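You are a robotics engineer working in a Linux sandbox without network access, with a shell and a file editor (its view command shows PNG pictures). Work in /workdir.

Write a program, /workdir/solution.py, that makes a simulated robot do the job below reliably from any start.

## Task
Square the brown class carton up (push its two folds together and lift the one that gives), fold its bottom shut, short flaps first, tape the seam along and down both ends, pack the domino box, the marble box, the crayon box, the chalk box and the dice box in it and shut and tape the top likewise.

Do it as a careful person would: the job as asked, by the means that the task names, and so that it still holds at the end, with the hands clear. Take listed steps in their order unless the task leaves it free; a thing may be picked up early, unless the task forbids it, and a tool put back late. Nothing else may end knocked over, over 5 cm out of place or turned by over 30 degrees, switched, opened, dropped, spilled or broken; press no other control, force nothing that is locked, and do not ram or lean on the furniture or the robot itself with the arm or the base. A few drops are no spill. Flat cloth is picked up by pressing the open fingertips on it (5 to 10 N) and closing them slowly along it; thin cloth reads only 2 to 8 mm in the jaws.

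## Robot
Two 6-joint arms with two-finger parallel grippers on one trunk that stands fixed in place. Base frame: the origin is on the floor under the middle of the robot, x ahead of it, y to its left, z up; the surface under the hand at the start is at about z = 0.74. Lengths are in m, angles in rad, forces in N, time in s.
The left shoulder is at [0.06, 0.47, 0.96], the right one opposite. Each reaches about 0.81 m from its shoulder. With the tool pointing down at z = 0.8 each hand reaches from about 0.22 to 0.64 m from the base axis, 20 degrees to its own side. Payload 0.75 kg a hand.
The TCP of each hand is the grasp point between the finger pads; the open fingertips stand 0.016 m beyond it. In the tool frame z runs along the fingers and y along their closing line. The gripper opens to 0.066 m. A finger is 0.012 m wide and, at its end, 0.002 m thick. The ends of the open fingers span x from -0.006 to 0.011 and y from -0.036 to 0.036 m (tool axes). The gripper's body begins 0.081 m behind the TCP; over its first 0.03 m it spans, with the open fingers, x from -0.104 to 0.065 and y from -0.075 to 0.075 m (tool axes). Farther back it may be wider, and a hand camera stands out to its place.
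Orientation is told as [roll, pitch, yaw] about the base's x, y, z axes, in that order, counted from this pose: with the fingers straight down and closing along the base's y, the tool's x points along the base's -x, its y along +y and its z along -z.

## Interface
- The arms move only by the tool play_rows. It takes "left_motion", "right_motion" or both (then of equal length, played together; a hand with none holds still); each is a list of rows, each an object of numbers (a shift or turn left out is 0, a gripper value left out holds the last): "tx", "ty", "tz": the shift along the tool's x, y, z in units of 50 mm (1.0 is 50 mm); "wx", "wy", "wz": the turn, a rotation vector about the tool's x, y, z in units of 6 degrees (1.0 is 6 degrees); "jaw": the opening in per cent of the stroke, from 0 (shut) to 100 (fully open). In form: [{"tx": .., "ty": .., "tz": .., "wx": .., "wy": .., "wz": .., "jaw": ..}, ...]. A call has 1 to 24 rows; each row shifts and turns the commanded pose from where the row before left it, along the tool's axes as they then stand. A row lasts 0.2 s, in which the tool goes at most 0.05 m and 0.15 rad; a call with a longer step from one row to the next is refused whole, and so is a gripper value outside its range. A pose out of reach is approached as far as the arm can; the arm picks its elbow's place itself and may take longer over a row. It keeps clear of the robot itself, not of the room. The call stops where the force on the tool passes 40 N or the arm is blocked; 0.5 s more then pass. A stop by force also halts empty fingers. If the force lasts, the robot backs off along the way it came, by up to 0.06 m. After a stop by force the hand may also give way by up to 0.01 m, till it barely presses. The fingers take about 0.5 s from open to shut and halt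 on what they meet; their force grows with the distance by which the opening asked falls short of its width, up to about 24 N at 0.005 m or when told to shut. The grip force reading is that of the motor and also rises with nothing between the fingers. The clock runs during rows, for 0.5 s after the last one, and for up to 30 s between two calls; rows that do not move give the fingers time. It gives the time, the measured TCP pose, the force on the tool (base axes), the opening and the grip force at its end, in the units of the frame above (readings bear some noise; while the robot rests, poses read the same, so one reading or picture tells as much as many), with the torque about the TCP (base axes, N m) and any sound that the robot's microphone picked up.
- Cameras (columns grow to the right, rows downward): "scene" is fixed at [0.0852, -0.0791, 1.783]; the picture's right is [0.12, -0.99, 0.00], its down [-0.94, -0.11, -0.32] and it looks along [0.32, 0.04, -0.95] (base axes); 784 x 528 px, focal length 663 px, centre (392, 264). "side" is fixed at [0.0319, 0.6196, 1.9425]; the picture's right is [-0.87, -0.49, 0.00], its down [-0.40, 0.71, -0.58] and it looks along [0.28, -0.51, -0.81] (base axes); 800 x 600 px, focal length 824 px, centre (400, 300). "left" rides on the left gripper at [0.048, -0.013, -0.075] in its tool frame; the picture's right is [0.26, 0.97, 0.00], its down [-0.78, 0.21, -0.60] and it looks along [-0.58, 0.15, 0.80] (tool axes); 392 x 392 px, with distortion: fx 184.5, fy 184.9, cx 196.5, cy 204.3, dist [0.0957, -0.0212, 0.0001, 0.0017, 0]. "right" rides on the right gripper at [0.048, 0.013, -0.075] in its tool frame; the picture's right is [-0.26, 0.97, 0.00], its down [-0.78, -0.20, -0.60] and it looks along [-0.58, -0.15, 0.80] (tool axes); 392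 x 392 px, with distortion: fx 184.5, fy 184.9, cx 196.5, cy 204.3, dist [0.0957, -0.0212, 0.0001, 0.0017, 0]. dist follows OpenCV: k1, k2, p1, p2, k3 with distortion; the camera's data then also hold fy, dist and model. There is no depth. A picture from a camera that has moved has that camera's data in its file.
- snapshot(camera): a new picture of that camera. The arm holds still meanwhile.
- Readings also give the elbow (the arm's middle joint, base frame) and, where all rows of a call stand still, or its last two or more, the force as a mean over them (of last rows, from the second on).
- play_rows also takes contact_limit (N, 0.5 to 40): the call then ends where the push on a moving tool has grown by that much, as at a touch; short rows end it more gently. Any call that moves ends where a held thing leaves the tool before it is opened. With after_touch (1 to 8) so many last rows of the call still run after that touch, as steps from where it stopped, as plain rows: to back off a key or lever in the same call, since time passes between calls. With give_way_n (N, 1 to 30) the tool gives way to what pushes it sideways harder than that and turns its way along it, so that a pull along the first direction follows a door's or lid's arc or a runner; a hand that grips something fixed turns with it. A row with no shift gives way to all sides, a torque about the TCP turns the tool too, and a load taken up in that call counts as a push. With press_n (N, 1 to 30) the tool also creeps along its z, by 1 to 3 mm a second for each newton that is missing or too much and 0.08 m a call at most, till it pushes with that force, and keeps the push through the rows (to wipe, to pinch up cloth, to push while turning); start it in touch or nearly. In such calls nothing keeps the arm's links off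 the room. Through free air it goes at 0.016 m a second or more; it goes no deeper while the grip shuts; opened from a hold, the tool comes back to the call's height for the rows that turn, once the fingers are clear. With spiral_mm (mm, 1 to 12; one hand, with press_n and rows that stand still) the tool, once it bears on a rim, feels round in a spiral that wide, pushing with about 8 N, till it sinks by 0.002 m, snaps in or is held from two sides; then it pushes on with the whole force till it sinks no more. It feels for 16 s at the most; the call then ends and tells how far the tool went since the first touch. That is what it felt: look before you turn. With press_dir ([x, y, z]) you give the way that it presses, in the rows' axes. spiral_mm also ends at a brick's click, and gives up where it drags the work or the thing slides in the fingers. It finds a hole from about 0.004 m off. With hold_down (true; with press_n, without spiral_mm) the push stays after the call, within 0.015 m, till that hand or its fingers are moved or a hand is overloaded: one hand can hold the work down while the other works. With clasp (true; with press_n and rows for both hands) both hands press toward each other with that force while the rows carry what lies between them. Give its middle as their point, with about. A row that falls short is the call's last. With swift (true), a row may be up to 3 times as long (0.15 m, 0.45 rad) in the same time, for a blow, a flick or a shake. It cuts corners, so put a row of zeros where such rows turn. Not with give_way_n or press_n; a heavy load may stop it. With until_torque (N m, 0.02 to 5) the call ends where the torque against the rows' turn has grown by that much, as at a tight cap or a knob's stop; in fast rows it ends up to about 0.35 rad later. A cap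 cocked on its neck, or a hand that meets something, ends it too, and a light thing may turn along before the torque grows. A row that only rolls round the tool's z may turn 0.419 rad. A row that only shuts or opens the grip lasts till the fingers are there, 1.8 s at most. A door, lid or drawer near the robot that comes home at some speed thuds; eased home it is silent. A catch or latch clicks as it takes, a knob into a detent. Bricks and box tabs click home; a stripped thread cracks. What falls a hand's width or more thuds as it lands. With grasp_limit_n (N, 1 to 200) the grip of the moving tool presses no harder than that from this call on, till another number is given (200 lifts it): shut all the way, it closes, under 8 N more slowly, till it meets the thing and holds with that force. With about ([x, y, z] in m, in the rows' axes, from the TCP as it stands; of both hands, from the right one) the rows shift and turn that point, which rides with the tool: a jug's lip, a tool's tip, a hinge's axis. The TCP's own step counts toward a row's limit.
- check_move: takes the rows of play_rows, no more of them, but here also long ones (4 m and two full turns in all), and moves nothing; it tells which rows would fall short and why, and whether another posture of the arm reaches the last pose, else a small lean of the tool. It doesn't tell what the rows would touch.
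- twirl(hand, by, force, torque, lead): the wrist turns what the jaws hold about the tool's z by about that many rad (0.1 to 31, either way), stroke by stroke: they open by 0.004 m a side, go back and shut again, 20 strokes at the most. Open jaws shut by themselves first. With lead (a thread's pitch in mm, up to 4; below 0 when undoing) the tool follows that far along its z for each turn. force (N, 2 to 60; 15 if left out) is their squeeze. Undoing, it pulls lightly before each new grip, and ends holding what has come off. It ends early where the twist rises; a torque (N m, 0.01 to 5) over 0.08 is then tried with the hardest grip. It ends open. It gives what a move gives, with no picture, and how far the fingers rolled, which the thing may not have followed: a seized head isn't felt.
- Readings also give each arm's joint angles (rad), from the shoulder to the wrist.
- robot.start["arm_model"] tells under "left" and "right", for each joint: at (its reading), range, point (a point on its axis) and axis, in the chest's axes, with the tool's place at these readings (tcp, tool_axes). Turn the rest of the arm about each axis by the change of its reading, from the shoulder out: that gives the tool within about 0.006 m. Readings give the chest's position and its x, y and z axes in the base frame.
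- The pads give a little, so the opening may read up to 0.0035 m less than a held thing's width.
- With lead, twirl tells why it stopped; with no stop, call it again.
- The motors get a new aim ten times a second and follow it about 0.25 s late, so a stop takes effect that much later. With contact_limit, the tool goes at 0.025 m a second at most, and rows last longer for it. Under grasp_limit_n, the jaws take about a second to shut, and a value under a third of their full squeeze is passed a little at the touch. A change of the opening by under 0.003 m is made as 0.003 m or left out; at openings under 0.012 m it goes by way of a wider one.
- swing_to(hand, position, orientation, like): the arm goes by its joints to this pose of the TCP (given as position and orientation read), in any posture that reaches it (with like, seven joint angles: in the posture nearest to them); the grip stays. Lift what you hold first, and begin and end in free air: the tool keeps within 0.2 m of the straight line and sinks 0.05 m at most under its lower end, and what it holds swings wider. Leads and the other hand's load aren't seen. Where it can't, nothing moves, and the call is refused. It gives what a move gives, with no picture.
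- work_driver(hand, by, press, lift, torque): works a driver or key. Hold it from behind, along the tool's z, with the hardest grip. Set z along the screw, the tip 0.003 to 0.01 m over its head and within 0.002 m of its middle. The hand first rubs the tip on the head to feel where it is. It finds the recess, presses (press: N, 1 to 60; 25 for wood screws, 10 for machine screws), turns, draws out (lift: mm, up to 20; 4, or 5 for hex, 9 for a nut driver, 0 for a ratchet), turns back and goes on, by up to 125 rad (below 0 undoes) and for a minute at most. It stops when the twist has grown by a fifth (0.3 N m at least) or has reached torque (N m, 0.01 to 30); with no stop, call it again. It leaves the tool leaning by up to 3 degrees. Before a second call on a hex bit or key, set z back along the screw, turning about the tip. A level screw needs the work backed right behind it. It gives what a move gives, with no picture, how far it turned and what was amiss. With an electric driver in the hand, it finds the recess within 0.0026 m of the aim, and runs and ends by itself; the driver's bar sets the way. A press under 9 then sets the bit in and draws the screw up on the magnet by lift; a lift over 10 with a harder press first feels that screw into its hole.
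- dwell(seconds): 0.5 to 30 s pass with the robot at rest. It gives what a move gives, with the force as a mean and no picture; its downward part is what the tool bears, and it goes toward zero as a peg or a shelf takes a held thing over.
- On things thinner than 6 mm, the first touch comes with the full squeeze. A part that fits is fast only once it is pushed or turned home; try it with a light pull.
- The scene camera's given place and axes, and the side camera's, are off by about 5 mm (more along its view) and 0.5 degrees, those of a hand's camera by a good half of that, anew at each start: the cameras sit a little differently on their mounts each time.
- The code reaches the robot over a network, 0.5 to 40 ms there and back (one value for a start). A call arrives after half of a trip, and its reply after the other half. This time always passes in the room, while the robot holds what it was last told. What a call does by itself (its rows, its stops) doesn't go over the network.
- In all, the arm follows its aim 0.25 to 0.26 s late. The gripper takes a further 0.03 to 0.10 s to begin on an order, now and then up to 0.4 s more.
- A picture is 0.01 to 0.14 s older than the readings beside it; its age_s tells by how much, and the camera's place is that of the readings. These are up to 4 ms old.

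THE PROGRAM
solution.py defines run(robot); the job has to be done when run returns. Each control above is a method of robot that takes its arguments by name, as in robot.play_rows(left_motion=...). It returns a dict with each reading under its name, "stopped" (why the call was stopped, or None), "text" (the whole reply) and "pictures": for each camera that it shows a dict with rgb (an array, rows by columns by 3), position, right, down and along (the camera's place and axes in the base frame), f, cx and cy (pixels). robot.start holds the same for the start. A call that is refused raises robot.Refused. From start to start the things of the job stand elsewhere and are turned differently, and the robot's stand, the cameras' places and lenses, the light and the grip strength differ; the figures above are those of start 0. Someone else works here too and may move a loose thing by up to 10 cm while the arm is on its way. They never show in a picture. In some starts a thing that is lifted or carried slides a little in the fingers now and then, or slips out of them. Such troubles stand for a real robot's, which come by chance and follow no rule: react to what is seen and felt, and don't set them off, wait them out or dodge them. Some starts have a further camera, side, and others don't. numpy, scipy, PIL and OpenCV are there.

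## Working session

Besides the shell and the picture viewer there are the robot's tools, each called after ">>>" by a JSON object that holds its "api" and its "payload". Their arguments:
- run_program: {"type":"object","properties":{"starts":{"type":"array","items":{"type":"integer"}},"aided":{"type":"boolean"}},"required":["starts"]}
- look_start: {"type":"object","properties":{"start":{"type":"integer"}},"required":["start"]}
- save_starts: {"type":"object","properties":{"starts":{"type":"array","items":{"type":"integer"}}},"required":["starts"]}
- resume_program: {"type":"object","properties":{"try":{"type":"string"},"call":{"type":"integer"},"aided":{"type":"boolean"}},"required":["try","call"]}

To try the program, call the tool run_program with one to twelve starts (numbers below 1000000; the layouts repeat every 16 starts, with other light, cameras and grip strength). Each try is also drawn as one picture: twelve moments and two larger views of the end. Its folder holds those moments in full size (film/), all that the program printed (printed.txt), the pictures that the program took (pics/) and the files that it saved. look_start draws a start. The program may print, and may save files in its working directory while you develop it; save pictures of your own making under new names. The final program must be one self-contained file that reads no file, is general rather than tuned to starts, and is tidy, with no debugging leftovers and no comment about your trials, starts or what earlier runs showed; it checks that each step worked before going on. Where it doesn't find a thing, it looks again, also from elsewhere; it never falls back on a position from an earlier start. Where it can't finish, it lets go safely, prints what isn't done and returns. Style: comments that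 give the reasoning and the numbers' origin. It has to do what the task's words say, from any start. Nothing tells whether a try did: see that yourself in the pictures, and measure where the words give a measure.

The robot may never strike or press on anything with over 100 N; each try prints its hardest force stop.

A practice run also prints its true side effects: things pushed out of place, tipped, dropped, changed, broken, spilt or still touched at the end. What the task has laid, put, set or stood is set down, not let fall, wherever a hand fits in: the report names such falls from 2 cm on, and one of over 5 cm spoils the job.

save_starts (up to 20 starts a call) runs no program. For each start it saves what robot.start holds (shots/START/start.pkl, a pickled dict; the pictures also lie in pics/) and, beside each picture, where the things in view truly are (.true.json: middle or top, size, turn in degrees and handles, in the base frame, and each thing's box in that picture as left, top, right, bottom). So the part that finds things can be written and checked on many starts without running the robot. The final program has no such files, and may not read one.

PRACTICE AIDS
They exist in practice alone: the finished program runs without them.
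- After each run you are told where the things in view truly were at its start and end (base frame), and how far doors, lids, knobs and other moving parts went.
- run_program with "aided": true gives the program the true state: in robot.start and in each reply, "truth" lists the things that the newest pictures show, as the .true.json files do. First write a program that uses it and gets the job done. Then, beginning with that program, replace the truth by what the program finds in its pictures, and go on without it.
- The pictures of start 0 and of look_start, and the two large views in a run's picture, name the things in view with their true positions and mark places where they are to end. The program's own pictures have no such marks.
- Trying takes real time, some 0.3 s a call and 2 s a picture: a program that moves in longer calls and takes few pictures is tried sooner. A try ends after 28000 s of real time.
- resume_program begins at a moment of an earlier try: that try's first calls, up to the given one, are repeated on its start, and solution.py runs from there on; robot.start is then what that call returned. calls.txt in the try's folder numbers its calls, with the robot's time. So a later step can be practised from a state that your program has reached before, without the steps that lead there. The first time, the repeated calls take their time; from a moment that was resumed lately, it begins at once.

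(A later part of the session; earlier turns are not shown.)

>>> {"api": "run_program", "payload": {"starts": [1,2,3,4,5,6,7,8,9,10], "aided": true}}

```text
start 1: the program ran to its end; ended at 1880 s after 1103 calls; force stops 0; side effects: none; picture: runs/100_start1/film.png
truly, at the start (base frame, m): brown class carton middle [0.468, -0.177, 0.742], turned -106.0 degrees; domino box middle [0.64, 0.069, 0.767], turned -27.0 degrees; brown class carton inside top [0.426, -0.165, 0.828], turned -106.0 degrees; marble box middle [0.512, 0.112, 0.768], turned -34.0 degrees; crayon box middle [0.599, 0.259, 0.763], turned -32.0 degrees; chalk box middle [0.69, 0.156, 0.762], turned -25.0 degrees; dice box middle [0.558, 0.183, 0.765], turned -28.0 degrees; brown class carton back bottom flap middle [0.331, -0.315, 0.752], turned to 0.0 degrees (shut 90.0, open 0.0); brown class carton front bottom flap middle [0.378, -0.152, 0.742], turned to 0.0 degrees (shut 90.0, open 0.0); brown class carton left bottom flap middle [0.392, -0.119, 0.749], turned to 0.0 degrees (shut 90.0, open 0.0); brown class carton back wall middle [0.422, -0.341, 0.752], turned to 178.0 degrees (shut 90.0, open 0.0); brown class carton right bottom flap middle [0.325, -0.35, 0.745], turned to -0.0 degrees (shut 90.0, open 0.0); brown class carton left wall middle [0.478, -0.144, 0.749], turned to 2.0 degrees (shut 90.0, open 0.0); brown class carton back top flap middle [0.512, -0.367, 0.752], turned to 0.0 degrees (shut 90.0, open 0.0); brown class carton front top flap middle [0.559, -0.203, 0.742], turned to 0.0 degrees (shut 90.0, open 0.0); brown class carton left top flap middle [0.565, -0.169, 0.749], turned to 0.0 degrees (shut 90.0, open 0.0)
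truly, at the end (base frame, m): brown class carton middle [0.433, -0.104, 0.792], turned -49.0 degrees; domino box middle [0.428, -0.174, 0.765], turned 129.0 degrees; brown class carton inside top [0.367, -0.161, 0.748], turned -49.0 degrees; marble box middle [0.378, -0.245, 0.766], turned 131.0 degrees; crayon box middle [0.298, -0.152, 0.761], turned -52.0 degrees; chalk box middle [0.36, -0.091, 0.76], turned -50.0 degrees; dice box middle [0.307, -0.153, 0.791], turned -48.0 degrees
truly, parts that move: brown class carton back bottom flap turns from 90 (shut) to 0 (open) degrees: 0 at the start, -29.5 to 90.3 on the way, 90 at the end; brown class carton front bottom flap turns from 90 (shut) to 0 (open) degrees: 0 at the start, -27.2 to 90.3 on the way, 90 at the end; brown class carton left bottom flap turns from 90 (shut) to 0 (open) degrees: 0 at the start, -9 to 125.3 on the way, 89.7 at the end; brown class carton back wall turns from 90 (shut) to 0 (open) degrees: 178 at the start, 45 to 178 on the way, 90.8 at the end; brown class carton right bottom flap turns from 90 (shut) to 0 (open) degrees: -0 at the start, -2.9 to 116.3 on the way, 89.7 at the end; brown class carton left wall turns from 90 (shut) to 0 (open) degrees: 2 at the start, 2 to 135 on the way, 89.2 at the end; brown class carton back top flap turns from 90 (shut) to 0 (open) degrees: 0 at the start, -31.6 to 90.3 on the way, 90.3 at the end; brown class carton front top flap turns from 90 (shut) to 0 (open) degrees: 0 at the start, -25.8 to 90.3 on the way, 90.3 at the end
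Trying to pack the domino box: the domino box is not where it was.

start 2: the program ran to its end; ended at 1997 s after 1240 calls; force stops 0; side effects: none; picture: runs/100_start2/film.png
truly, at the start (base frame, m): domino box middle [0.423, 0.085, 0.767], turned -89.0 degrees; brown class carton inside top [0.354, -0.165, 0.828], turned -92.0 degrees; marble box middle [0.402, 0.218, 0.768], turned -96.0 degrees; crayon box middle [0.572, 0.209, 0.763], turned -94.0 degrees; chalk box middle [0.523, 0.081, 0.762], turned -87.0 degrees; dice box middle [0.486, 0.21, 0.765], turned -90.0 degrees; brown class carton left wall middle [0.399, -0.131, 0.749], turned to 2.0 degrees (shut 90.0, open 0.0); brown class carton front bottom flap middle [0.304, -0.163, 0.742], turned to 0.0 degrees (shut 90.0, open 0.0); brown class carton left bottom flap middle [0.309, -0.128, 0.749], turned to 0.0 degrees (shut 90.0, open 0.0); brown class carton back wall middle [0.392, -0.336, 0.752], turned to 178.0 degrees (shut 90.0, open 0.0); brown class carton back bottom flap middle [0.298, -0.333, 0.752], turned to 0.0 degrees (shut 90.0, open 0.0); brown class carton left top flap middle [0.489, -0.134, 0.749], turned to 0.0 degrees (shut 90.0, open 0.0); brown class carton front top flap middle [0.492, -0.17, 0.742], turned to 0.0 degrees (shut 90.0, open 0.0); brown class carton right wall middle [0.391, -0.371, 0.745], turned to 2.0 degrees (shut 90.0, open 0.0); brown class carton back top flap middle [0.486, -0.339, 0.752], turned to 0.0 degrees (shut 90.0, open 0.0); brown class carton right bottom flap middle [0.301, -0.368, 0.745], turned to -0.0 degrees (shut 90.0, open 0.0)
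truly, at the end (base frame, m): brown class carton middle [0.432, -0.104, 0.792], turned -47.0 degrees; domino box middle [0.425, -0.17, 0.765], turned 132.0 degrees; brown class carton inside top [0.368, -0.163, 0.748], turned -47.0 degrees; marble box middle [0.38, -0.241, 0.766], turned 131.0 degrees; crayon box middle [0.29, -0.15, 0.761], turned -47.0 degrees; chalk box middle [0.352, -0.092, 0.76], turned -48.0 degrees; dice box middle [0.301, -0.155, 0.791], turned -45.0 degrees
truly, parts that move: brown class carton left wall turns from 90 (shut) to 0 (open) degrees: 2 at the start, 2 to 135 on the way, 90.3 at the end; brown class carton front bottom flap turns from 90 (shut) to 0 (open) degrees: 0 at the start, -25.4 to 90.3 on the way, 90 at the end; brown class carton left bottom flap turns from 90 (shut) to 0 (open) degrees: 0 at the start, -5.8 to 125.6 on the way, 89.7 at the end; brown class carton back wall turns from 90 (shut) to 0 (open) degrees: 178 at the start, 45 to 178 on the way, 89.7 at the end; brown class carton back bottom flap turns from 90 (shut) to 0 (open) degrees: 0 at the start, -27.8 to 90.3 on the way, 90 at the end; brown class carton left top flap turns from 90 (shut) to 0 (open) degrees: 0 at the start, -0.6 to 108.5 on the way, 90 at the end; brown class carton front top flap turns from 90 (shut) to 0 (open) degrees: 0 at the start, -21.5 to 90.3 on the way, 90.3 at the end; brown class carton right wall turns from 90 (shut) to 0 (open) degrees: 2 at the start, 2 to 135 on the way, 90.3 at the end
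Trying to pack the marble box: the marble box is not where it was.
Trying to tape the other half of the top: the roller does not meet the carton.
Trying to tape the other half of the top: the roller does not meet the carton.

start 3: the program ran to its end; ended at 428 s after 254 calls; force stops 0; side effects: none; picture: runs/100_start3/film.png
truly, at the start (base frame, m): brown class carton middle [0.429, -0.06, 0.742], turned -119.0 degrees; domino box middle [0.53, 0.341, 0.767], turned 161.0 degrees; brown class carton inside top [0.39, -0.038, 0.828], turned -119.0 degrees; marble box middle [0.662, 0.316, 0.768], turned 154.0 degrees; crayon box middle [0.597, 0.159, 0.763], turned 156.0 degrees; chalk box middle [0.493, 0.248, 0.762], turned 163.0 degrees; dice box middle [0.627, 0.239, 0.765], turned 160.0 degrees; brown class carton back bottom flap middle [0.263, -0.162, 0.752], turned to 0.0 degrees (shut 90.0, open 0.0); brown class carton front bottom flap middle [0.347, -0.014, 0.742], turned to 0.0 degrees (shut 90.0, open 0.0); brown class carton left bottom flap middle [0.367, 0.014, 0.749], turned to 0.0 degrees (shut 90.0, open 0.0); brown class carton back wall middle [0.345, -0.208, 0.752], turned to 178.0 degrees (shut 90.0, open 0.0); brown class carton left wall middle [0.446, -0.03, 0.749], turned to 2.0 degrees (shut 90.0, open 0.0); brown class carton back top flap middle [0.427, -0.254, 0.752], turned to 0.0 degrees (shut 90.0, open 0.0); brown class carton front top flap middle [0.51, -0.106, 0.742], turned to 0.0 degrees (shut 90.0, open 0.0); brown class carton left top flap middle [0.524, -0.074, 0.749], turned to 0.0 degrees (shut 90.0, open 0.0)
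truly, at the end (base frame, m): brown class carton middle [0.583, -0.095, 0.876], turned 124.0 degrees; domino box middle [0.53, 0.341, 0.767], turned 161.0 degrees; brown class carton inside top [0.511, -0.143, 0.921], turned 124.0 degrees; marble box middle [0.662, 0.316, 0.768], turned 154.0 degrees; crayon box middle [0.628, 0.219, 0.763], turned 161.0 degrees; chalk box middle [0.497, 0.258, 0.762], turned 170.0 degrees; dice box middle [0.641, 0.267, 0.765], turned 161.0 degrees
truly, parts that move: brown class carton back bottom flap turns from 90 (shut) to 0 (open) degrees: 0 at the start, -16.9 to 0.7 on the way, -6.8 at the end; brown class carton front bottom flap turns from 90 (shut) to 0 (open) degrees: 0 at the start, -0.2 to 0.1 on the way, 0.1 at the end; brown class carton left bottom flap turns from 90 (shut) to 0 (open) degrees: 0 at the start, -1.8 to 0.3 on the way, -1.2 at the end; brown class carton back wall turns from 90 (shut) to 0 (open) degrees: 178 at the start, 50.8 to 178 on the way, 113.3 at the end; brown class carton left wall turns from 90 (shut) to 0 (open) degrees: 2 at the start, 2 to 129.2 on the way, 66.7 at the end; brown class carton back top flap turns from 90 (shut) to 0 (open) degrees: 0 at the start, -24.7 to 1 on the way, -8.2 at the end; brown class carton front top flap turns from 90 (shut) to 0 (open) degrees: 0 at the start, 0 to 3.7 on the way, 1 at the end; brown class carton left top flap turns from 90 (shut) to 0 (open) degrees: 0 at the start, -0.8 to 0.4 on the way, -0.8 at the end
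Trying to square the carton up: stopped in row 3 (left hand): the arm was blocked (hand on something outside); the commanded pose is now the measured one.
Trying to stand the carton up: the right arm does not reach [ 0.47 -0.15  1.11].
Trying to stand the carton up: the opened carton is not to be seen.
Trying to stand the carton up: the opened carton is not to be seen.
Trying to stand the carton up: the right arm does not reach [ 0.44 -0.15  1.1 ].
failed 2 Snag('the right arm does not reach [ 0.44 -0.15  1.1 ]')

start 4: the program ran to its end; ended at 387 s after 208 calls; force stops 0; side effects: none; picture: runs/100_start4/film.png
truly, at the start (base frame, m): brown class carton middle [0.433, -0.124, 0.742], turned -82.0 degrees; domino box middle [0.551, 0.311, 0.767], turned 123.0 degrees; brown class carton inside top [0.389, -0.131, 0.828], turned -82.0 degrees; marble box middle [0.641, 0.21, 0.768], turned 116.0 degrees; crayon box middle [0.493, 0.126, 0.763], turned 118.0 degrees; chalk box middle [0.465, 0.26, 0.762], turned 125.0 degrees; dice box middle [0.566, 0.171, 0.765], turned 122.0 degrees; brown class carton left bottom flap middle [0.339, -0.102, 0.749], turned to 0.0 degrees (shut 90.0, open 0.0); brown class carton front bottom flap middle [0.34, -0.137, 0.742], turned to 0.0 degrees (shut 90.0, open 0.0); brown class carton left wall middle [0.428, -0.089, 0.749], turned to 2.0 degrees (shut 90.0, open 0.0); brown class carton back bottom flap middle [0.364, -0.306, 0.752], turned to 0.0 degrees (shut 90.0, open 0.0); brown class carton back wall middle [0.457, -0.292, 0.752], turned to 178.0 degrees (shut 90.0, open 0.0); brown class carton left top flap middle [0.517, -0.077, 0.749], turned to 0.0 degrees (shut 90.0, open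 0.0); brown class carton front top flap middle [0.526, -0.111, 0.742], turned to 0.0 degrees (shut 90.0, open 0.0); brown class carton back top flap middle [0.55, -0.279, 0.752], turned to 0.0 degrees (shut 90.0, open 0.0); blue tape gun middle [0.502, -0.491, 0.769], turned 7.0 degrees
truly, at the end (base frame, m): brown class carton middle [0.37, -0.408, 0.876], turned 96.0 degrees; domino box middle [0.551, 0.311, 0.767], turned 123.0 degrees; brown class carton inside top [0.283, -0.417, 0.921], turned 96.0 degrees; marble box middle [0.641, 0.21, 0.768], turned 116.0 degrees; crayon box middle [0.493, 0.126, 0.763], turned 118.0 degrees; chalk box middle [0.465, 0.261, 0.762], turned 125.0 degrees; dice box middle [0.566, 0.171, 0.765], turned 122.0 degrees; brown class carton left bottom flap middle [0.297, -0.508, 0.966], turned to -4.3 degrees (shut 90.0, open 0.0); brown class carton left wall middle [0.298, -0.505, 0.876], turned to 67.8 degrees (shut 90.0, open 0.0); brown class carton back bottom flap middle [0.196, -0.361, 0.969], turned to -9.2 degrees (shut 90.0, open 0.0); brown class carton front bottom flap middle [0.368, -0.408, 0.97], turned to 2.4 degrees (shut 90.0, open 0.0); brown class carton back wall middle [0.203, -0.36, 0.876], turned to 112.2 degrees (shut 90.0, open 0.0); brown class carton left top flap middle [0.298, -0.505, 0.786], turned to 0.9 degrees (shut 90.0, open 0.0); brown class carton right bottom flap middle [0.273, -0.271, 0.965], turned to 10.5 degrees (shut 90.0, open 0.0); brown class carton back top flap middle [0.208, -0.36, 0.783], turned to 6.6 degrees (shut 90.0, open 0.0); brown class carton front top flap middle [0.369, -0.408, 0.783], turned to 1.1 degrees (shut 90.0, open 0.0)
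truly, parts that move: brown class carton left bottom flap turns from 90 (shut) to 0 (open) degrees: 0 at the start, -4.6 to 0.1 on the way, -4.3 at the end; brown class carton front bottom flap turns from 90 (shut) to 0 (open) degrees: 0 at the start, -28.9 to 6.5 on the way, 2.4 at the end; brown class carton left wall turns from 90 (shut) to 0 (open) degrees: 2 at the start, 2 to 129.1 on the way, 67.8 at the end; brown class carton back bottom flap turns from 90 (shut) to 0 (open) degrees: 0 at the start, -26.3 to 0 on the way, -9.2 at the end; brown class carton back wall turns from 90 (shut) to 0 (open) degrees: 178 at the start, 50.9 to 178 on the way, 112.2 at the end; brown class carton left top flap turns from 90 (shut) to 0 (open) degrees: 0 at the start, -5 to 0.9 on the way, 0.9 at the end; brown class carton front top flap turns from 90 (shut) to 0 (open) degrees: 0 at the start, -19.1 to 7 on the way, 1.1 at the end; brown class carton back top flap turns from 90 (shut) to 0 (open) degrees: 0 at the start, 0 to 6.6 on the way, 6.6 at the end
Trying to stand the carton up: the right arm does not reach [ 0.44 -0.14  1.11].
Trying to stand the carton up: stopped in row 17 (right hand): the arm was blocked (hand on something outside); the commanded pose is now the measured one.
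Trying to stand the carton up: stopped in row 19 (right hand): the arm was blocked (hand on something outside); the commanded pose is now the measured one.
Trying to stand the carton up: the opened carton is not to be seen.
failed 2 Snag('the opened carton is not to be seen')

start 5: the program ran to its end; ended at 333 s after 173 calls; force stops 0; side effects: none; picture: runs/100_start5/film.png
truly, at the start (base frame, m): brown class carton middle [0.368, -0.253, 0.742], turned -68.0 degrees; domino box middle [0.436, 0.147, 0.767], turned -155.0 degrees; brown class carton inside top [0.327, -0.27, 0.828], turned -68.0 degrees; marble box middle [0.549, 0.22, 0.768], turned -162.0 degrees; crayon box middle [0.61, 0.061, 0.763], turned -160.0 degrees; chalk box middle [0.473, 0.054, 0.762], turned -153.0 degrees; dice box middle [0.576, 0.14, 0.765], turned -156.0 degrees; brown class carton left wall middle [0.355, -0.221, 0.749], turned to 2.0 degrees (shut 90.0, open 0.0); brown class carton left bottom flap middle [0.272, -0.255, 0.749], turned to 0.0 degrees (shut 90.0, open 0.0); brown class carton left top flap middle [0.438, -0.187, 0.749], turned to 0.0 degrees (shut 90.0, open 0.0); brown class carton front bottom flap middle [0.281, -0.289, 0.742], turned to 0.0 degrees (shut 90.0, open 0.0); brown class carton front top flap middle [0.455, -0.218, 0.742], turned to 0.0 degrees (shut 90.0, open 0.0); brown class carton back wall middle [0.432, -0.411, 0.752], turned to 178.0 degrees (shut 90.0, open 0.0); brown class carton back bottom flap middle [0.345, -0.446, 0.752], turned to 0.0 degrees (shut 90.0, open 0.0); brown class carton back top flap middle [0.519, -0.375, 0.752], turned to 0.0 degrees (shut 90.0, open 0.0)
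truly, at the end (base frame, m): brown class carton middle [0.308, -0.175, 0.876], turned -55.0 degrees; domino box middle [0.436, 0.147, 0.767], turned -155.0 degrees; brown class carton inside top [0.379, -0.125, 0.921], turned -55.0 degrees; marble box middle [0.549, 0.22, 0.768], turned -162.0 degrees; crayon box middle [0.61, 0.061, 0.763], turned -160.0 degrees; chalk box middle [0.473, 0.054, 0.762], turned -153.0 degrees; dice box middle [0.576, 0.14, 0.765], turned -156.0 degrees; brown class carton right bottom flap middle [0.464, -0.271, 0.966], turned to 1.5 degrees (shut 90.0, open 0.0); blue tape gun middle [0.489, -0.669, 0.769], turned 13.0 degrees
truly, parts that move: brown class carton left wall turns from 90 (shut) to 0 (open) degrees: 2 at the start, 2 to 117.9 on the way, 55.8 at the end; brown class carton left bottom flap turns from 90 (shut) to 0 (open) degrees: 0 at the start, 0 to 0.1 on the way, 0.1 at the end; brown class carton left top flap turns from 90 (shut) to 0 (open) degrees: 0 at the start, -1.9 to 0 on the way, -1.4 at the end; brown class carton front bottom flap turns from 90 (shut) to 0 (open) degrees: 0 at the start, 0 to 1.1 on the way, 1.1 at the end; brown class carton front top flap turns from 90 (shut) to 0 (open) degrees: 0 at the start, 0 to 4.4 on the way, 0.9 at the end; brown class carton back wall turns from 90 (shut) to 0 (open) degrees: 178 at the start, 62.1 to 178 on the way, 124.2 at the end; brown class carton back bottom flap turns from 90 (shut) to 0 (open) degrees: 0 at the start, -13.4 to 0 on the way, -0.7 at the end; brown class carton back top flap turns from 90 (shut) to 0 (open) degrees: 0 at the start, -0.4 to 0.9 on the way, 0.9 at the end
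Trying to stand the carton up: the right hand has no flap in its fingers.
Trying to stand the carton up: the right arm does not reach [ 0.42 -0.14  1.12].
Trying to stand the carton up: the opened carton is not to be seen.
Trying to stand the carton up: the opened carton is not to be seen.
failed 2 Snag('the opened carton is not to be seen')

start 6: the program ran to its end; ended at 1936 s after 1165 calls; force stops 0; side effects: none; picture: runs/100_start6/film.png
truly, at the start (base frame, m): domino box middle [0.507, 0.305, 0.767], turned 164.0 degrees; brown class carton inside top [0.382, -0.075, 0.828], turned -87.0 degrees; marble box middle [0.64, 0.286, 0.768], turned 157.0 degrees; crayon box middle [0.582, 0.126, 0.763], turned 159.0 degrees; chalk box middle [0.474, 0.211, 0.762], turned 166.0 degrees; dice box middle [0.609, 0.208, 0.765], turned 163.0 degrees; brown class carton left bottom flap middle [0.335, -0.043, 0.749], turned to 0.0 degrees (shut 90.0, open 0.0); brown class carton front bottom flap middle [0.333, -0.078, 0.742], turned to 0.0 degrees (shut 90.0, open 0.0); brown class carton left wall middle [0.425, -0.038, 0.749], turned to 2.0 degrees (shut 90.0, open 0.0); brown class carton back bottom flap middle [0.342, -0.248, 0.752], turned to 0.0 degrees (shut 90.0, open 0.0); brown class carton back wall middle [0.435, -0.243, 0.752], turned to 178.0 degrees (shut 90.0, open 0.0); brown class carton right bottom flap middle [0.347, -0.282, 0.745], turned to -0.0 degrees (shut 90.0, open 0.0); brown class carton left top flap middle [0.515, -0.034, 0.749], turned to 0.0 degrees (shut 90.0, open 0.0); brown class carton front top flap middle [0.521, -0.069, 0.742], turned to 0.0 degrees (shut 90.0, open 0.0); brown class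 carton right wall middle [0.437, -0.278, 0.745], turned to 2.0 degrees (shut 90.0, open 0.0); brown class carton back top flap middle [0.529, -0.238, 0.752], turned to 0.0 degrees (shut 90.0, open 0.0)
truly, at the end (base frame, m): brown class carton middle [0.427, -0.095, 0.792], turned -45.0 degrees; domino box middle [0.421, -0.157, 0.765], turned 134.0 degrees; brown class carton inside top [0.365, -0.156, 0.748], turned -45.0 degrees; marble box middle [0.381, -0.236, 0.766], turned -46.0 degrees; crayon box middle [0.288, -0.144, 0.761], turned 135.0 degrees; chalk box middle [0.339, -0.086, 0.76], turned 129.0 degrees; dice box middle [0.297, -0.149, 0.791], turned 133.0 degrees
truly, parts that move: brown class carton left bottom flap turns from 90 (shut) to 0 (open) degrees: 0 at the start, -3.8 to 126 on the way, 89.7 at the end; brown class carton front bottom flap turns from 90 (shut) to 0 (open) degrees: 0 at the start, -29.2 to 90.3 on the way, 90 at the end; brown class carton left wall turns from 90 (shut) to 0 (open) degrees: 2 at the start, 2 to 135 on the way, 90.3 at the end; brown class carton back bottom flap turns from 90 (shut) to 0 (open) degrees: 0 at the start, -28.7 to 90.3 on the way, 90 at the end; brown class carton back wall turns from 90 (shut) to 0 (open) degrees: 178 at the start, 45 to 178 on the way, 89.7 at the end; brown class carton right bottom flap turns from 90 (shut) to 0 (open) degrees: -0 at the start, -1.6 to 117.1 on the way, 89.7 at the end; brown class carton left top flap turns from 90 (shut) to 0 (open) degrees: 0 at the start, -1.4 to 109.6 on the way, 90 at the end; brown class carton front top flap turns from 90 (shut) to 0 (open) degrees: 0 at the start, -24.4 to 90.3 on the way, 90.3 at the end
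Trying to shut the bottom and tape one half of it: there is no room to draw the left hand back.

start 7: the program ran to its end; ended at 1921 s after 1176 calls; force stops 0; side effects: none; picture: runs/100_start7/film.png
truly, at the start (base frame, m): brown class carton middle [0.358, -0.093, 0.742], turned -81.0 degrees; domino box middle [0.428, 0.225, 0.767], turned -107.0 degrees; brown class carton inside top [0.314, -0.1, 0.828], turned -81.0 degrees; marble box middle [0.449, 0.358, 0.768], turned -114.0 degrees; crayon box middle [0.608, 0.298, 0.763], turned -112.0 degrees; chalk box middle [0.522, 0.191, 0.762], turned -105.0 degrees; dice box middle [0.527, 0.326, 0.765], turned -108.0 degrees; brown class carton left wall middle [0.353, -0.058, 0.749], turned to 2.0 degrees (shut 90.0, open 0.0); brown class carton left bottom flap middle [0.264, -0.072, 0.749], turned to 0.0 degrees (shut 90.0, open 0.0); brown class carton front bottom flap middle [0.265, -0.107, 0.742], turned to 0.0 degrees (shut 90.0, open 0.0); brown class carton left top flap middle [0.442, -0.045, 0.749], turned to 0.0 degrees (shut 90.0, open 0.0); brown class carton front top flap middle [0.451, -0.079, 0.742], turned to 0.0 degrees (shut 90.0, open 0.0); brown class carton back wall middle [0.384, -0.261, 0.752], turned to 178.0 degrees (shut 90.0, open 0.0); brown class carton back bottom flap middle [0.291, -0.275, 0.752], turned to 0.0 degrees (shut 90.0, open 0.0); brown class carton back top flap middle [0.476, -0.247, 0.752], turned to 0.0 degrees (shut 90.0, open 0.0); brown class carton right wall middle [0.389, -0.296, 0.745], turned to 2.0 degrees (shut 90.0, open 0.0)
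truly, at the end (base frame, m): brown class carton middle [0.424, -0.105, 0.792], turned -48.0 degrees; domino box middle [0.422, -0.173, 0.765], turned 132.0 degrees; brown class carton inside top [0.36, -0.163, 0.748], turned -48.0 degrees; marble box middle [0.377, -0.244, 0.766], turned 132.0 degrees; crayon box middle [0.29, -0.153, 0.761], turned 132.0 degrees; chalk box middle [0.354, -0.093, 0.76], turned -47.0 degrees; dice box middle [0.299, -0.159, 0.791], turned -47.0 degrees
truly, parts that move: brown class carton left wall turns from 90 (shut) to 0 (open) degrees: 2 at the start, 2 to 135 on the way, 88.3 at the end; brown class carton left bottom flap turns from 90 (shut) to 0 (open) degrees: 0 at the start, -2.8 to 127.4 on the way, 89.7 at the end; brown class carton front bottom flap turns from 90 (shut) to 0 (open) degrees: 0 at the start, -29.6 to 90.3 on the way, 90 at the end; brown class carton left top flap turns from 90 (shut) to 0 (open) degrees: 0 at the start, -1.1 to 108.4 on the way, 90 at the end; brown class carton front top flap turns from 90 (shut) to 0 (open) degrees: 0 at the start, -27.2 to 90.3 on the way, 90.3 at the end; brown class carton back wall turns from 90 (shut) to 0 (open) degrees: 178 at the start, 45 to 178 on the way, 91.7 at the end; brown class carton back bottom flap turns from 90 (shut) to 0 (open) degrees: 0 at the start, -28.5 to 90.3 on the way, 90 at the end; brown class carton back top flap turns from 90 (shut) to 0 (open) degrees: 0 at the start, -28.8 to 90.3 on the way, 90.2 at the end
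Trying to square the carton up: the fingers have slipped off the fold.
Trying to tape the other half of the bottom: the tape does not reach down the end.

start 8: the program ran to its end; ended at 1895 s after 1105 calls; force stops 0; side effects: none; picture: runs/100_start8/film.png
truly, at the start (base frame, m): brown class carton middle [0.438, -0.16, 0.742], turned -100.0 degrees; domino box middle [0.448, 0.252, 0.767], turned 175.0 degrees; brown class carton inside top [0.394, -0.152, 0.828], turned -100.0 degrees; marble box middle [0.583, 0.259, 0.768], turned 168.0 degrees; crayon box middle [0.556, 0.091, 0.763], turned 170.0 degrees; chalk box middle [0.434, 0.153, 0.762], turned 177.0 degrees; dice box middle [0.567, 0.176, 0.765], turned 174.0 degrees; brown class carton left bottom flap middle [0.355, -0.11, 0.749], turned to 0.0 degrees (shut 90.0, open 0.0); brown class carton front bottom flap middle [0.345, -0.144, 0.742], turned to 0.0 degrees (shut 90.0, open 0.0); brown class carton left wall middle [0.444, -0.125, 0.749], turned to 2.0 degrees (shut 90.0, open 0.0); brown class carton back bottom flap middle [0.316, -0.311, 0.752], turned to 0.0 degrees (shut 90.0, open 0.0); brown class carton left top flap middle [0.533, -0.141, 0.749], turned to 0.0 degrees (shut 90.0, open 0.0); brown class carton front top flap middle [0.53, -0.176, 0.742], turned to 0.0 degrees (shut 90.0, open 0.0); brown class carton back wall middle [0.409, -0.327, 0.752], turned to 178.0 degrees (shut 90.0, open 0.0); brown class carton right bottom flap middle [0.314, -0.347, 0.745], turned to -0.0 degrees (shut 90.0, open 0.0); brown class carton right wall middle [0.403, -0.362, 0.745], turned to 2.0 degrees (shut 90.0, open 0.0)
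truly, at the end (base frame, m): brown class carton middle [0.334, -0.254, 0.792], turned 134.0 degrees; domino box middle [0.336, -0.183, 0.765], turned -46.0 degrees; brown class carton inside top [0.397, -0.194, 0.748], turned 134.0 degrees; marble box middle [0.38, -0.11, 0.766], turned 133.0 degrees; crayon box middle [0.469, -0.199, 0.761], turned -47.0 degrees; chalk box middle [0.408, -0.261, 0.76], turned 133.0 degrees; dice box middle [0.46, -0.197, 0.791], turned -46.0 degrees; brown class carton front top flap middle [0.331, -0.258, 0.886], turned to -7.0 degrees (shut 90.0, open 0.0)
truly, parts that move: brown class carton left bottom flap turns from 90 (shut) to 0 (open) degrees: 0 at the start, -1.4 to 125.6 on the way, 89.7 at the end; brown class carton front bottom flap turns from 90 (shut) to 0 (open) degrees: 0 at the start, -27.9 to 90.3 on the way, 90 at the end; brown class carton left wall turns from 90 (shut) to 0 (open) degrees: 2 at the start, 2 to 135 on the way, 88.5 at the end; brown class carton back bottom flap turns from 90 (shut) to 0 (open) degrees: 0 at the start, -29.1 to 90.3 on the way, 90 at the end; brown class carton left top flap turns from 90 (shut) to 0 (open) degrees: 0 at the start, -1.2 to 109.7 on the way, 65.8 at the end; brown class carton front top flap turns from 90 (shut) to 0 (open) degrees: 0 at the start, -19.8 to 4.8 on the way, -7 at the end; brown class carton back wall turns from 90 (shut) to 0 (open) degrees: 178 at the start, 45 to 178 on the way, 91.5 at the end; brown class carton right bottom flap turns from 90 (shut) to 0 (open) degrees: -0 at the start, -3.3 to 116.9 on the way, 89.7 at the end
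Trying to shut the bottom and tape one half of it: there is no room to draw the left hand back.
Trying to shut the bottom and tape one half of it: stopped in row 4 (right hand): the arm was blocked; the commanded pose is now the measured one.
Trying to pack the marble box: stopped in row 7 (left hand): the held thing left the tool; the commanded pose is now the measured one.
Trying to pack the crayon box: a finger has come down on the crayon box.
Trying to pack the crayon box: stopped in row 4 (right hand): the held thing left the tool; the commanded pose is now the measured one.
Trying to shut the top and tape one half of it: the left arm fell short of its pose.
Trying to shut the top and tape one half of it: the left arm fell short of its pose.
Trying to shut the top and tape one half of it: the left arm fell short of its pose.
Trying to shut the top and tape one half of it: the left arm fell short of its pose.
failed 13 Snag('the left arm fell short of its pose')

start 9: the program ran to its end; ended at 444 s after 249 calls; force stops 0; side effects: class carton is still touched; class carton front bottom is still touched; picture: runs/100_start9/film.png
truly, at the start (base frame, m): brown class carton middle [0.41, -0.146, 0.742], turned -70.0 degrees; domino box middle [0.448, 0.272, 0.767], turned 131.0 degrees; brown class carton inside top [0.368, -0.161, 0.828], turned -70.0 degrees; marble box middle [0.55, 0.184, 0.768], turned 124.0 degrees; crayon box middle [0.414, 0.081, 0.763], turned 126.0 degrees; chalk box middle [0.369, 0.21, 0.762], turned 133.0 degrees; dice box middle [0.481, 0.135, 0.765], turned 130.0 degrees; brown class carton left bottom flap middle [0.314, -0.144, 0.749], turned to 0.0 degrees (shut 90.0, open 0.0); goods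 board middle [0.439, 0.186, 0.744], turned 38.0 degrees; brown class carton front bottom flap middle [0.322, -0.178, 0.742], turned to 0.0 degrees (shut 90.0, open 0.0); brown class carton left wall middle [0.399, -0.113, 0.749], turned to 2.0 degrees (shut 90.0, open 0.0); brown class carton back bottom flap middle [0.379, -0.338, 0.752], turned to 0.0 degrees (shut 90.0, open 0.0); brown class carton back wall middle [0.467, -0.307, 0.752], turned to 178.0 degrees (shut 90.0, open 0.0); brown class carton left top flap middle [0.483, -0.083, 0.749], turned to 0.0 degrees (shut 90.0, open 0.0); brown class carton front top flap middle [0.499, -0.115, 0.742], turned to 0.0 degrees (shut 90.0, open 0.0); brown class carton back top flap middle [0.556, -0.275, 0.752], turned to 0.0 degrees (shut 90.0, open 0.0)
truly, at the end (base frame, m): brown class carton middle [0.236, 0.019, 0.808], turned -67.0 degrees; domino box middle [0.458, 0.302, 0.767], turned 126.0 degrees; brown class carton inside top [0.234, -0.001, 0.903], turned -67.0 degrees; marble box middle [0.552, 0.206, 0.768], turned 119.0 degrees; crayon box middle [0.392, 0.164, 0.763], turned 100.0 degrees; chalk box middle [0.372, 0.261, 0.762], turned 128.0 degrees; dice box middle [0.48, 0.164, 0.765], turned 125.0 degrees; blue tape gun middle [0.426, -0.561, 0.769], turned 26.0 degrees
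truly, parts that move: brown class carton left bottom flap turns from 90 (shut) to 0 (open) degrees: 0 at the start, 0 to 0.1 on the way, 0 at the end; brown class carton front bottom flap turns from 90 (shut) to 0 (open) degrees: 0 at the start, -5.8 to 0.1 on the way, -0.1 at the end; brown class carton left wall turns from 90 (shut) to 0 (open) degrees: 2 at the start, 2 to 116.3 on the way, 78.4 at the end; brown class carton back bottom flap turns from 90 (shut) to 0 (open) degrees: 0 at the start, -16.7 to 0.8 on the way, -5 at the end; brown class carton back wall turns from 90 (shut) to 0 (open) degrees: 178 at the start, 63.7 to 178 on the way, 100.4 at the end; brown class carton left top flap turns from 90 (shut) to 0 (open) degrees: 0 at the start, -0.3 to 1.2 on the way, 1.2 at the end; brown class carton front top flap turns from 90 (shut) to 0 (open) degrees: 0 at the start, 0 to 2.8 on the way, 2.8 at the end; brown class carton back top flap turns from 90 (shut) to 0 (open) degrees: 0 at the start, 0 to 2.3 on the way, 1 at the end
Trying to stand the carton up: the right arm does not reach [ 0.44 -0.16  1.12].
Trying to stand the carton up: stopped in row 11 (right hand): the arm was blocked (hand on something outside); the commanded pose is now the measured one.
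Trying to stand the carton up: the right hand has no flap in its fingers.
Trying to stand the carton up: the opened carton is not to be seen.
failed 2 Snag('the opened carton is not to be seen')

start 10: the program ran to its end; ended at 340 s after 141 calls; force stops 0; side effects: none; picture: runs/100_start10/film.png
truly, at the start (base frame, m): brown class carton middle [0.469, -0.203, 0.742], turned -63.0 degrees; domino box middle [0.53, 0.037, 0.767], turned -16.0 degrees; brown class carton inside top [0.43, -0.223, 0.828], turned -63.0 degrees; marble box middle [0.397, 0.056, 0.768], turned -23.0 degrees; crayon box middle [0.454, 0.216, 0.763], turned -21.0 degrees; chalk box middle [0.563, 0.132, 0.762], turned -14.0 degrees; dice box middle [0.428, 0.134, 0.765], turned -17.0 degrees; brown class carton left bottom flap middle [0.373, -0.212, 0.749], turned to 0.0 degrees (shut 90.0, open 0.0); goods board middle [0.491, 0.114, 0.744], turned -109.0 degrees; brown class carton front bottom flap middle [0.386, -0.246, 0.742], turned to 0.0 degrees (shut 90.0, open 0.0); brown class carton left wall middle [0.454, -0.172, 0.749], turned to 2.0 degrees (shut 90.0, open 0.0); brown class carton left top flap middle [0.534, -0.131, 0.749], turned to 0.0 degrees (shut 90.0, open 0.0); brown class carton back bottom flap middle [0.462, -0.397, 0.752], turned to 0.0 degrees (shut 90.0, open 0.0); brown class carton front top flap middle [0.553, -0.161, 0.742], turned to 0.0 degrees (shut 90.0, open 0.0); brown class carton back wall middle [0.546, -0.355, 0.752], turned to 178.0 degrees (shut 90.0, open 0.0); brown class carton right bottom flap middle [0.482, -0.427, 0.745], turned to -0.0 degrees (shut 90.0, open 0.0)
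truly, at the end (base frame, m): brown class carton middle [0.316, -0.132, 0.742], turned -6.0 degrees; domino box middle [0.53, 0.038, 0.767], turned -16.0 degrees; brown class carton inside top [0.311, -0.176, 0.829], turned -6.0 degrees; marble box middle [0.392, 0.072, 0.768], turned -14.0 degrees; crayon box middle [0.454, 0.216, 0.763], turned -21.0 degrees; chalk box middle [0.563, 0.132, 0.762], turned -14.0 degrees; dice box middle [0.428, 0.134, 0.765], turned -17.0 degrees; blue tape gun middle [0.481, -0.608, 0.769], turned 7.0 degrees
truly, parts that move: brown class carton left bottom flap turns from 90 (shut) to 0 (open) degrees: 0 at the start, 0 to 0 on the way, 0 at the end; brown class carton front bottom flap turns from 90 (shut) to 0 (open) degrees: 0 at the start, -1.8 to 1.3 on the way, 1 at the end; brown class carton left wall turns from 90 (shut) to 0 (open) degrees: 2 at the start, 2 to 114.7 on the way, 29.9 at the end; brown class carton left top flap turns from 90 (shut) to 0 (open) degrees: 0 at the start, -1.2 to 0 on the way, -1.2 at the end; brown class carton back bottom flap turns from 90 (shut) to 0 (open) degrees: 0 at the start, -11.1 to 1.1 on the way, -1.9 at the end; brown class carton front top flap turns from 90 (shut) to 0 (open) degrees: 0 at the start, 0 to 2 on the way, 2 at the end; brown class carton back wall turns from 90 (shut) to 0 (open) degrees: 178 at the start, 65.3 to 178 on the way, 150.1 at the end; brown class carton right bottom flap turns from 90 (shut) to 0 (open) degrees: -0 at the start, -17.3 to 1.2 on the way, -1.6 at the end
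Trying to stand the carton up: the right arm does not reach [ 0.44 -0.16  1.12].
Trying to stand the carton up: there is no room to stand the carton up.
Trying to stand the carton up: there is no room to stand the carton up.
Trying to stand the carton up: there is no room to stand the carton up.
failed 2 Snag('there is no room to stand the carton up')
```

```bash
cd /workdir; for d in runs/100_*; do echo "--- $d $(grep -E '#### ' $d/log.txt | tail -1 | cut -c1-60)"; grep -E "SNAG|FAILED|!!" $d/log.txt | grep -v -E "heard: (rip|snap)" | cut -c1-230 | head -12; done
```

```text
--- runs/100_start1 1103 #### end 16
546 SNAG pack the domino box the domino box is not where it was take:1994 < pack:2052
--- runs/100_start10 101 #### step 2 stand the carton up t=182
115 SNAG stand the carton up the right arm does not reach [ 0.44 -0.16  1.12] command:231 < leave:1541 < stand_up:1534
133 SNAG stand the carton up there is no room to stand the carton up roomiest:575 < stand_up:1519
136 SNAG stand the carton up there is no room to stand the carton up roomiest:575 < stand_up:1519
139 SNAG stand the carton up there is no room to stand the carton up roomiest:575 < stand_up:1519
141 FAILED Snag('there is no room to stand the carton up') roomiest:575 < stand_up:1519 < persist:2088 < run:2247
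--- runs/100_start2 1240 #### end 16
555 SNAG pack the marble box the marble box is not where it was take:1994 < pack:2052
1037 SNAG tape the other half of the top the roller does not meet the carton press_on:1211 < press_true:1214 < end:1282 < tape_half:1823
1139 SNAG tape the other half of the top the roller does not meet the carton press_on:1211 < press_true:1214 < end:1282 < tape_half:1823
--- runs/100_start3 172 #### step 2 stand the carton up t=272
94   !! stopped in row 3 (left hand): the arm was blocked (hand on something outside); the commanded pose is now the measured one
94 SNAG square the carton up stopped in row 3 (left hand): the arm was blocked (hand on something outside); the commanded pose is now the measured one square:1453
187 SNAG stand the carton up the right arm does not reach [ 0.47 -0.15  1.11] command:231 < leave:1541 < stand_up:1534
205 SNAG stand the carton up the opened carton is not to be seen search:987 < tube:1038 < see_blank:1413 < square:1419 < stand_up:1494
218 SNAG stand the carton up the opened carton is not to be seen search:987 < tube:1038 < see_blank:1413 < square:1419 < stand_up:1494
247 SNAG stand the carton up the right arm does not reach [ 0.44 -0.15  1.1 ] command:231 < leave:1541 < stand_up:1534
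254 FAILED Snag('the right arm does not reach [ 0.44 -0.15  1.1 ]') command:231 < follow:237 < follow:2137 < leave:1541 < stand_up:1534 < persist:2088 < run:2247
--- runs/100_start4 148 #### step 2 stand the carton up t=251
162 SNAG stand the carton up the right arm does not reach [ 0.44 -0.14  1.11] command:231 < leave:1541 < stand_up:1534
175   !! stopped in row 17 (right hand): the arm was blocked (hand on something outside); the commanded pose is now the measured one
175 SNAG stand the carton up stopped in row 17 (right hand): the arm was blocked (hand on something outside); the commanded pose is now the measured one travel:353 < tour:975 < search:985 < tube:1038 < see_blank:1413 < square:1419
189   !! stopped in row 19 (right hand): the arm was blocked (hand on something outside); the commanded pose is now the measured one
189 SNAG stand the carton up stopped in row 19 (right hand): the arm was blocked (hand on something outside); the commanded pose is now the measured one travel:353 < tour:975 < search:985 < tube:1038 < see_blank:1413 < square:1419
206 SNAG stand the carton up the opened carton is not to be seen search:987 < tube:1038 < see_blank:1413 < square:1419 < stand_up:1494
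208 FAILED Snag('the opened carton is not to be seen') search:987 < tube:1038 < see_blank:1413 < square:1419 < stand_up:1494 < persist:2088 < run:2247
--- runs/100_start5 112 #### step 2 stand the carton up t=204
119 SNAG stand the carton up the right hand has no flap in its fingers pinch:1353 < stand_up:1529
139 SNAG stand the carton up the right arm does not reach [ 0.42 -0.14  1.12] command:231 < leave:1541 < stand_up:1534
157 SNAG stand the carton up the opened carton is not to be seen search:987 < tube:1038 < see_blank:1413 < square:1419 < stand_up:1494
171 SNAG stand the carton up the opened carton is not to be seen search:987 < tube:1038 < see_blank:1413 < square:1419 < stand_up:1494
173 FAILED Snag('the opened carton is not to be seen') search:987 < tube:1038 < see_blank:1413 < square:1419 < stand_up:1494 < persist:2088 < run:2247
--- runs/100_start6 1165 #### end 16
189 SNAG shut the bottom and tape one half of it there is no room to draw the left hand back roomiest:575 < clear_of:1319 < arrive:1333 < crease_far_flap:1680 < fold_far_flap:1698 < shut:1750 < tape_half:1818
--- runs/100_start7 1176 #### end 16
89 SNAG square the carton up the fingers have slipped off the fold square:1455
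484 SNAG tape the other half of the bottom the tape does not reach down the end tape_half:1838
--- runs/100_start8 971 #### step 13 shut the top and tape one half of it t=1634
204 SNAG shut the bottom and tape one half of it there is no room to draw the left hand back roomiest:575 < clear_of:1319 < arrive:1333 < crease_far_flap:1680 < fold_far_flap:1698 < shut:1750 < tape_half:1818
327   !! stopped in row 4 (right hand): the arm was blocked; the commanded pose is now the measured one
327 SNAG shut the bottom and tape one half of it stopped in row 4 (right hand): the arm was blocked; the commanded pose is now the measured one move:1176 < fly:1180 < end:1289 < tape_half:1823
709   !! stopped in row 7 (left hand): the held thing left the tool; the commanded pose is now the measured one
709 SNAG pack the marble box stopped in row 7 (left hand): the held thing left the tool; the commanded pose is now the measured one take:2008 < pack:2048
774 SNAG pack the crayon box a finger has come down on the crayon box take:2003 < pack:2048
822   !! heard: thud
822   !! stopped in row 4 (right hand): the held thing left the tool; the commanded pose is now the measured one
822 SNAG pack the crayon box stopped in row 4 (right hand): the held thing left the tool; the commanded pose is now the measured one stow:2023 < pack:2053
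1005   !! left hand out of reach, approached as far as the arm can: row 2 (row 2: joint 6 at its end (1 is at the shoulder); short by 0.006 m and 0.052 rad)
1005 SNAG shut the top and tape one half of it the left arm fell short of its pose track:310 < crease_far_flap:1686 < fold_far_flap:1698 < shut:1750 < tape_half:1818
1035   !! left hand out of reach, approached as far as the arm can: row 2 (row 2: joint 6 at its end (1 is at the shoulder); short by 0.006 m and 0.052 rad)
--- runs/100_start9 177 #### step 2 stand the carton up t=302
193 SNAG stand the carton up the right arm does not reach [ 0.44 -0.16  1.12] command:231 < leave:1541 < stand_up:1534
207   !! stopped in row 11 (right hand): the arm was blocked (hand on something outside); the commanded pose is now the measured one
207 SNAG stand the carton up stopped in row 11 (right hand): the arm was blocked (hand on something outside); the commanded pose is now the measured one travel:353 < tour:975 < search:985 < tube:1038 < see_blank:1413 < square:1419
230 SNAG stand the carton up the right hand has no flap in its fingers pinch:1353 < stand_up:1529
247 SNAG stand the carton up the opened carton is not to be seen search:987 < tube:1038 < see_blank:1413 < square:1419 < stand_up:1494
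249 FAILED Snag('the opened carton is not to be seen') search:987 < tube:1038 < see_blank:1413 < square:1419 < stand_up:1494 < persist:2088 < run:2247
```

```bash
cd /workdir; cat > dev/sn.sh <<'E'
#!/bin/bash
# sn.sh run : last step and snags of each start
for d in runs/$1_*; do echo "--- ${d#runs/} $(grep -E '#### ' $d/log.txt | tail -1 | cut -c1-50)"; grep -E "SNAG|FAILED|!!" $d/log.txt | grep -v -E "heard: (rip|snap)|!! stopped" | sed 's/; the commanded pose is now the measured one//' | cut -c1-${2:-170} | head -10; done
E
cat > dev/mv.sh <<'E'
#!/bin/bash
# mv.sh run from to [regex] : short move lines
awk -v a=$2 -v b=$3 '$1>=a && $1<=b' runs/$1/log.txt | grep -E "${4:-.}" | sed 's/ t=[0-9.]*//; s/rot \[[^]]*\] //; s/  */ /g; s/\[ /[/g' | cut -c1-135
E
chmod +x dev/*.sh; grep -E "fit C" runs/100_start8/log.txt | awk '$1>190 && $1<330' | cut -c1-60; dev/mv.sh 100_start8 324 327; echo; dev/mv.sh 100_start2 1026 1037 "~ r|seam"; echo;  dev/mv.sh 100_start7 440 484 "bite|end|taped|seam|fit"
```

```text
194 fit C(0.372,-0.164 y-48.0 c89 L67 R71 N-13 F-12) 0.974 0
215 fit C(0.375,-0.172 y-47.0 c89 L67 R72 N-13 F-12) 0.965 0
251 fit C(0.377,-0.177 y-44.0 c90 L90 R90 N-13 F90) 0.815 0.
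276 fit C(0.389,-0.169 y-41.2 c90 L90 R90 N90 F90) 0.712 0.0
324 ~ r at [0.62 -0.345 1.012] miss [-6 18 18] bias [0 0 0] F [7 -4 -3] w 0.0218 q [-0.1 0.7 0.9 1. 1.5 -0.7]
324 end -0.032 [0.127 0.011 -0.032] 2 [7.618 1.627 -2.9 ] 0.218
325 ~ r at [0.62 -0.344 1.006] miss [-6 17 18] bias [0 0 0] F [6 -4 -4] w 0.0218 q [-0.1 0.7 0.9 1. 1.5 -0.7]
325 end -0.039 [0.127 0.012 -0.039] 2 [7.628 0.705 -4.2 ] 0.218
326 ~ r at [0.646 -0.353 1.012] miss [-2 0 12] bias [0 0 0] F [-5 -1 -5] w 0.0218 q [-0.1 0.9 0.6 1. 1.6 -0.5]
327 !! stopped in row 4 (right hand): the arm was blocked; the commanded pose is now the measured one
327 ~ r at [0.644 -0.354 0.996] miss [-17 4 100] bias [0 0 0] F [-1 1 -4] w 0.0218 q [-0.1 0.9 0.6 0.9 1.6 -0.6]
327 SNAG shut the bottom and tape one half of it stopped in row 4 (right hand): the arm was blocked; the commanded pose is now the meas

1026 ~ r at [0.418 -0.217 1.046] miss [2 -2 -7] bias [0 0 0] F [2 0 -2] w 0.0218 q [0.8 -0.2 2. -0.7 0.6 0.4]
1027 ~ r at [0.423 -0.228 1.039] miss [3 2 0] bias [0 0 0] F [1 -1 -2] w 0.0218 q [0.7 -0.2 2.1 -0.7 0.6 0.4]
1028 ~ r at [0.42 -0.226 1.065] miss [6 0 18] bias [0 0 0] F [0 0 -7] w 0.0218 q [0.8 -0.2 2. -0.6 0.7 0.2]
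1028 seam 0.011 -0.002
1029 ~ r at [0.511 -0.334 1.089] miss [5 2 10] bias [0 0 0] F [-2 1 -5] w 0.0218 q [0.1 -0. 1.7 0.6 0.9 -0.7]
1030 ~ r at [0.579 -0.404 0.959] miss [3 -5 9] bias [0 0 0] F [-4 0 -4] w 0.0218 q [-0.2 0.6 1.4 1.1 1.3 -0.9]
1031 ~ r at [0.581 -0.404 0.957] miss [5 -3 9] bias [0 0 0] F [-4 0 -4] w 0.0218 q [-0.2 0.6 1.4 1.1 1.3 -0.9]
1032 ~ r at [0.583 -0.402 0.957] miss [4 -3 9] bias [0 0 0] F [-3 1 -4] w 0.0218 q [-0.2 0.6 1.4 1.1 1.3 -0.9]
1033 ~ r at [0.578 -0.39 0.945] miss [1 -3 20] bias [0 0 0] F [4 -1 -5] w 0.0218 q [-0.2 0.6 1.4 1.1 1.3 -0.9]
1034 ~ r at [0.57 -0.386 0.951] miss [1 3 19] bias [0 0 0] F [6 -3 -6] w 0.0218 q [-0.2 0.5 1.5 1.1 1.3 -1. ]
1035 ~ r at [0.565 -0.384 0.955] miss [-2 13 18] bias [0 0 0] F [7 -4 -4] w 0.0218 q [-0.2 0.5 1.5 1.1 1.3 -1. ]
1036 ~ r at [0.56 -0.38 0.957] miss [-3 15 17] bias [0 0 0] F [7 -4 -4] w 0.0224 q [-0.2 0.5 1.6 1.1 1.2 -1. ]
1037 ~ r at [0.557 -0.375 0.956] miss [-3 14 18] bias [0 0 0] F [6 -5 -5] w 0.0231 q [-0.2 0.5 1.6 1.1 1.2 -1. ]

449 seam 0.011 -0.000
457 bite 0.021 -0.003 [0.129 0.014 -0.006] 1 [7.599 3.178 -3.3 ] 0.218
458 end -0.008 [0.128 0.015 -0.008] 1 [6.794 2.157 -2.7 ] 0.218
459 end -0.012 [0.128 0.015 -0.012] 1 [5.473 1.289 -3.2 ] 0.218
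460 end -0.016 [0.127 0.016 -0.016] 1 [5.994 0.496 -3.6 ] 0.218
461 end -0.020 [0.127 0.015 -0.02 ] 1 [4.763 0.065 -2.8 ] 0.218
462 end -0.023 [0.126 0.016 -0.023] 1 [3.673 -0.349 -3.3 ] 0.218
463 end -0.028 [0.126 0.016 -0.028] 2 [3.623 0.073 -2.4 ] 0.218
464 end -0.034 [0.126 0.016 -0.034] 2 [3.392 -0.382 -3. ] 0.218
465 end -0.041 [0.127 0.016 -0.041] 2 [4.387 0.234 -2.2 ] 0.218
481 fit C(0.362,-0.162 y-51.8 c90 L90 R90 N90 F90) 0.985 0.042
481 taped [0.731 0.744 0.745 0.743 0.743 0.741 0.737 0.729 0.718 0.709 0.703 0.692] [0.388 0.41 0.41 0.41 0.41 0.412 0.408 0.406 0.409 
483 taped [0.751 0.74 0.398] [0.391 0.397 0.401]
484 SNAG tape the other half of the bottom the tape does not reach down the end tape_half:1838
```

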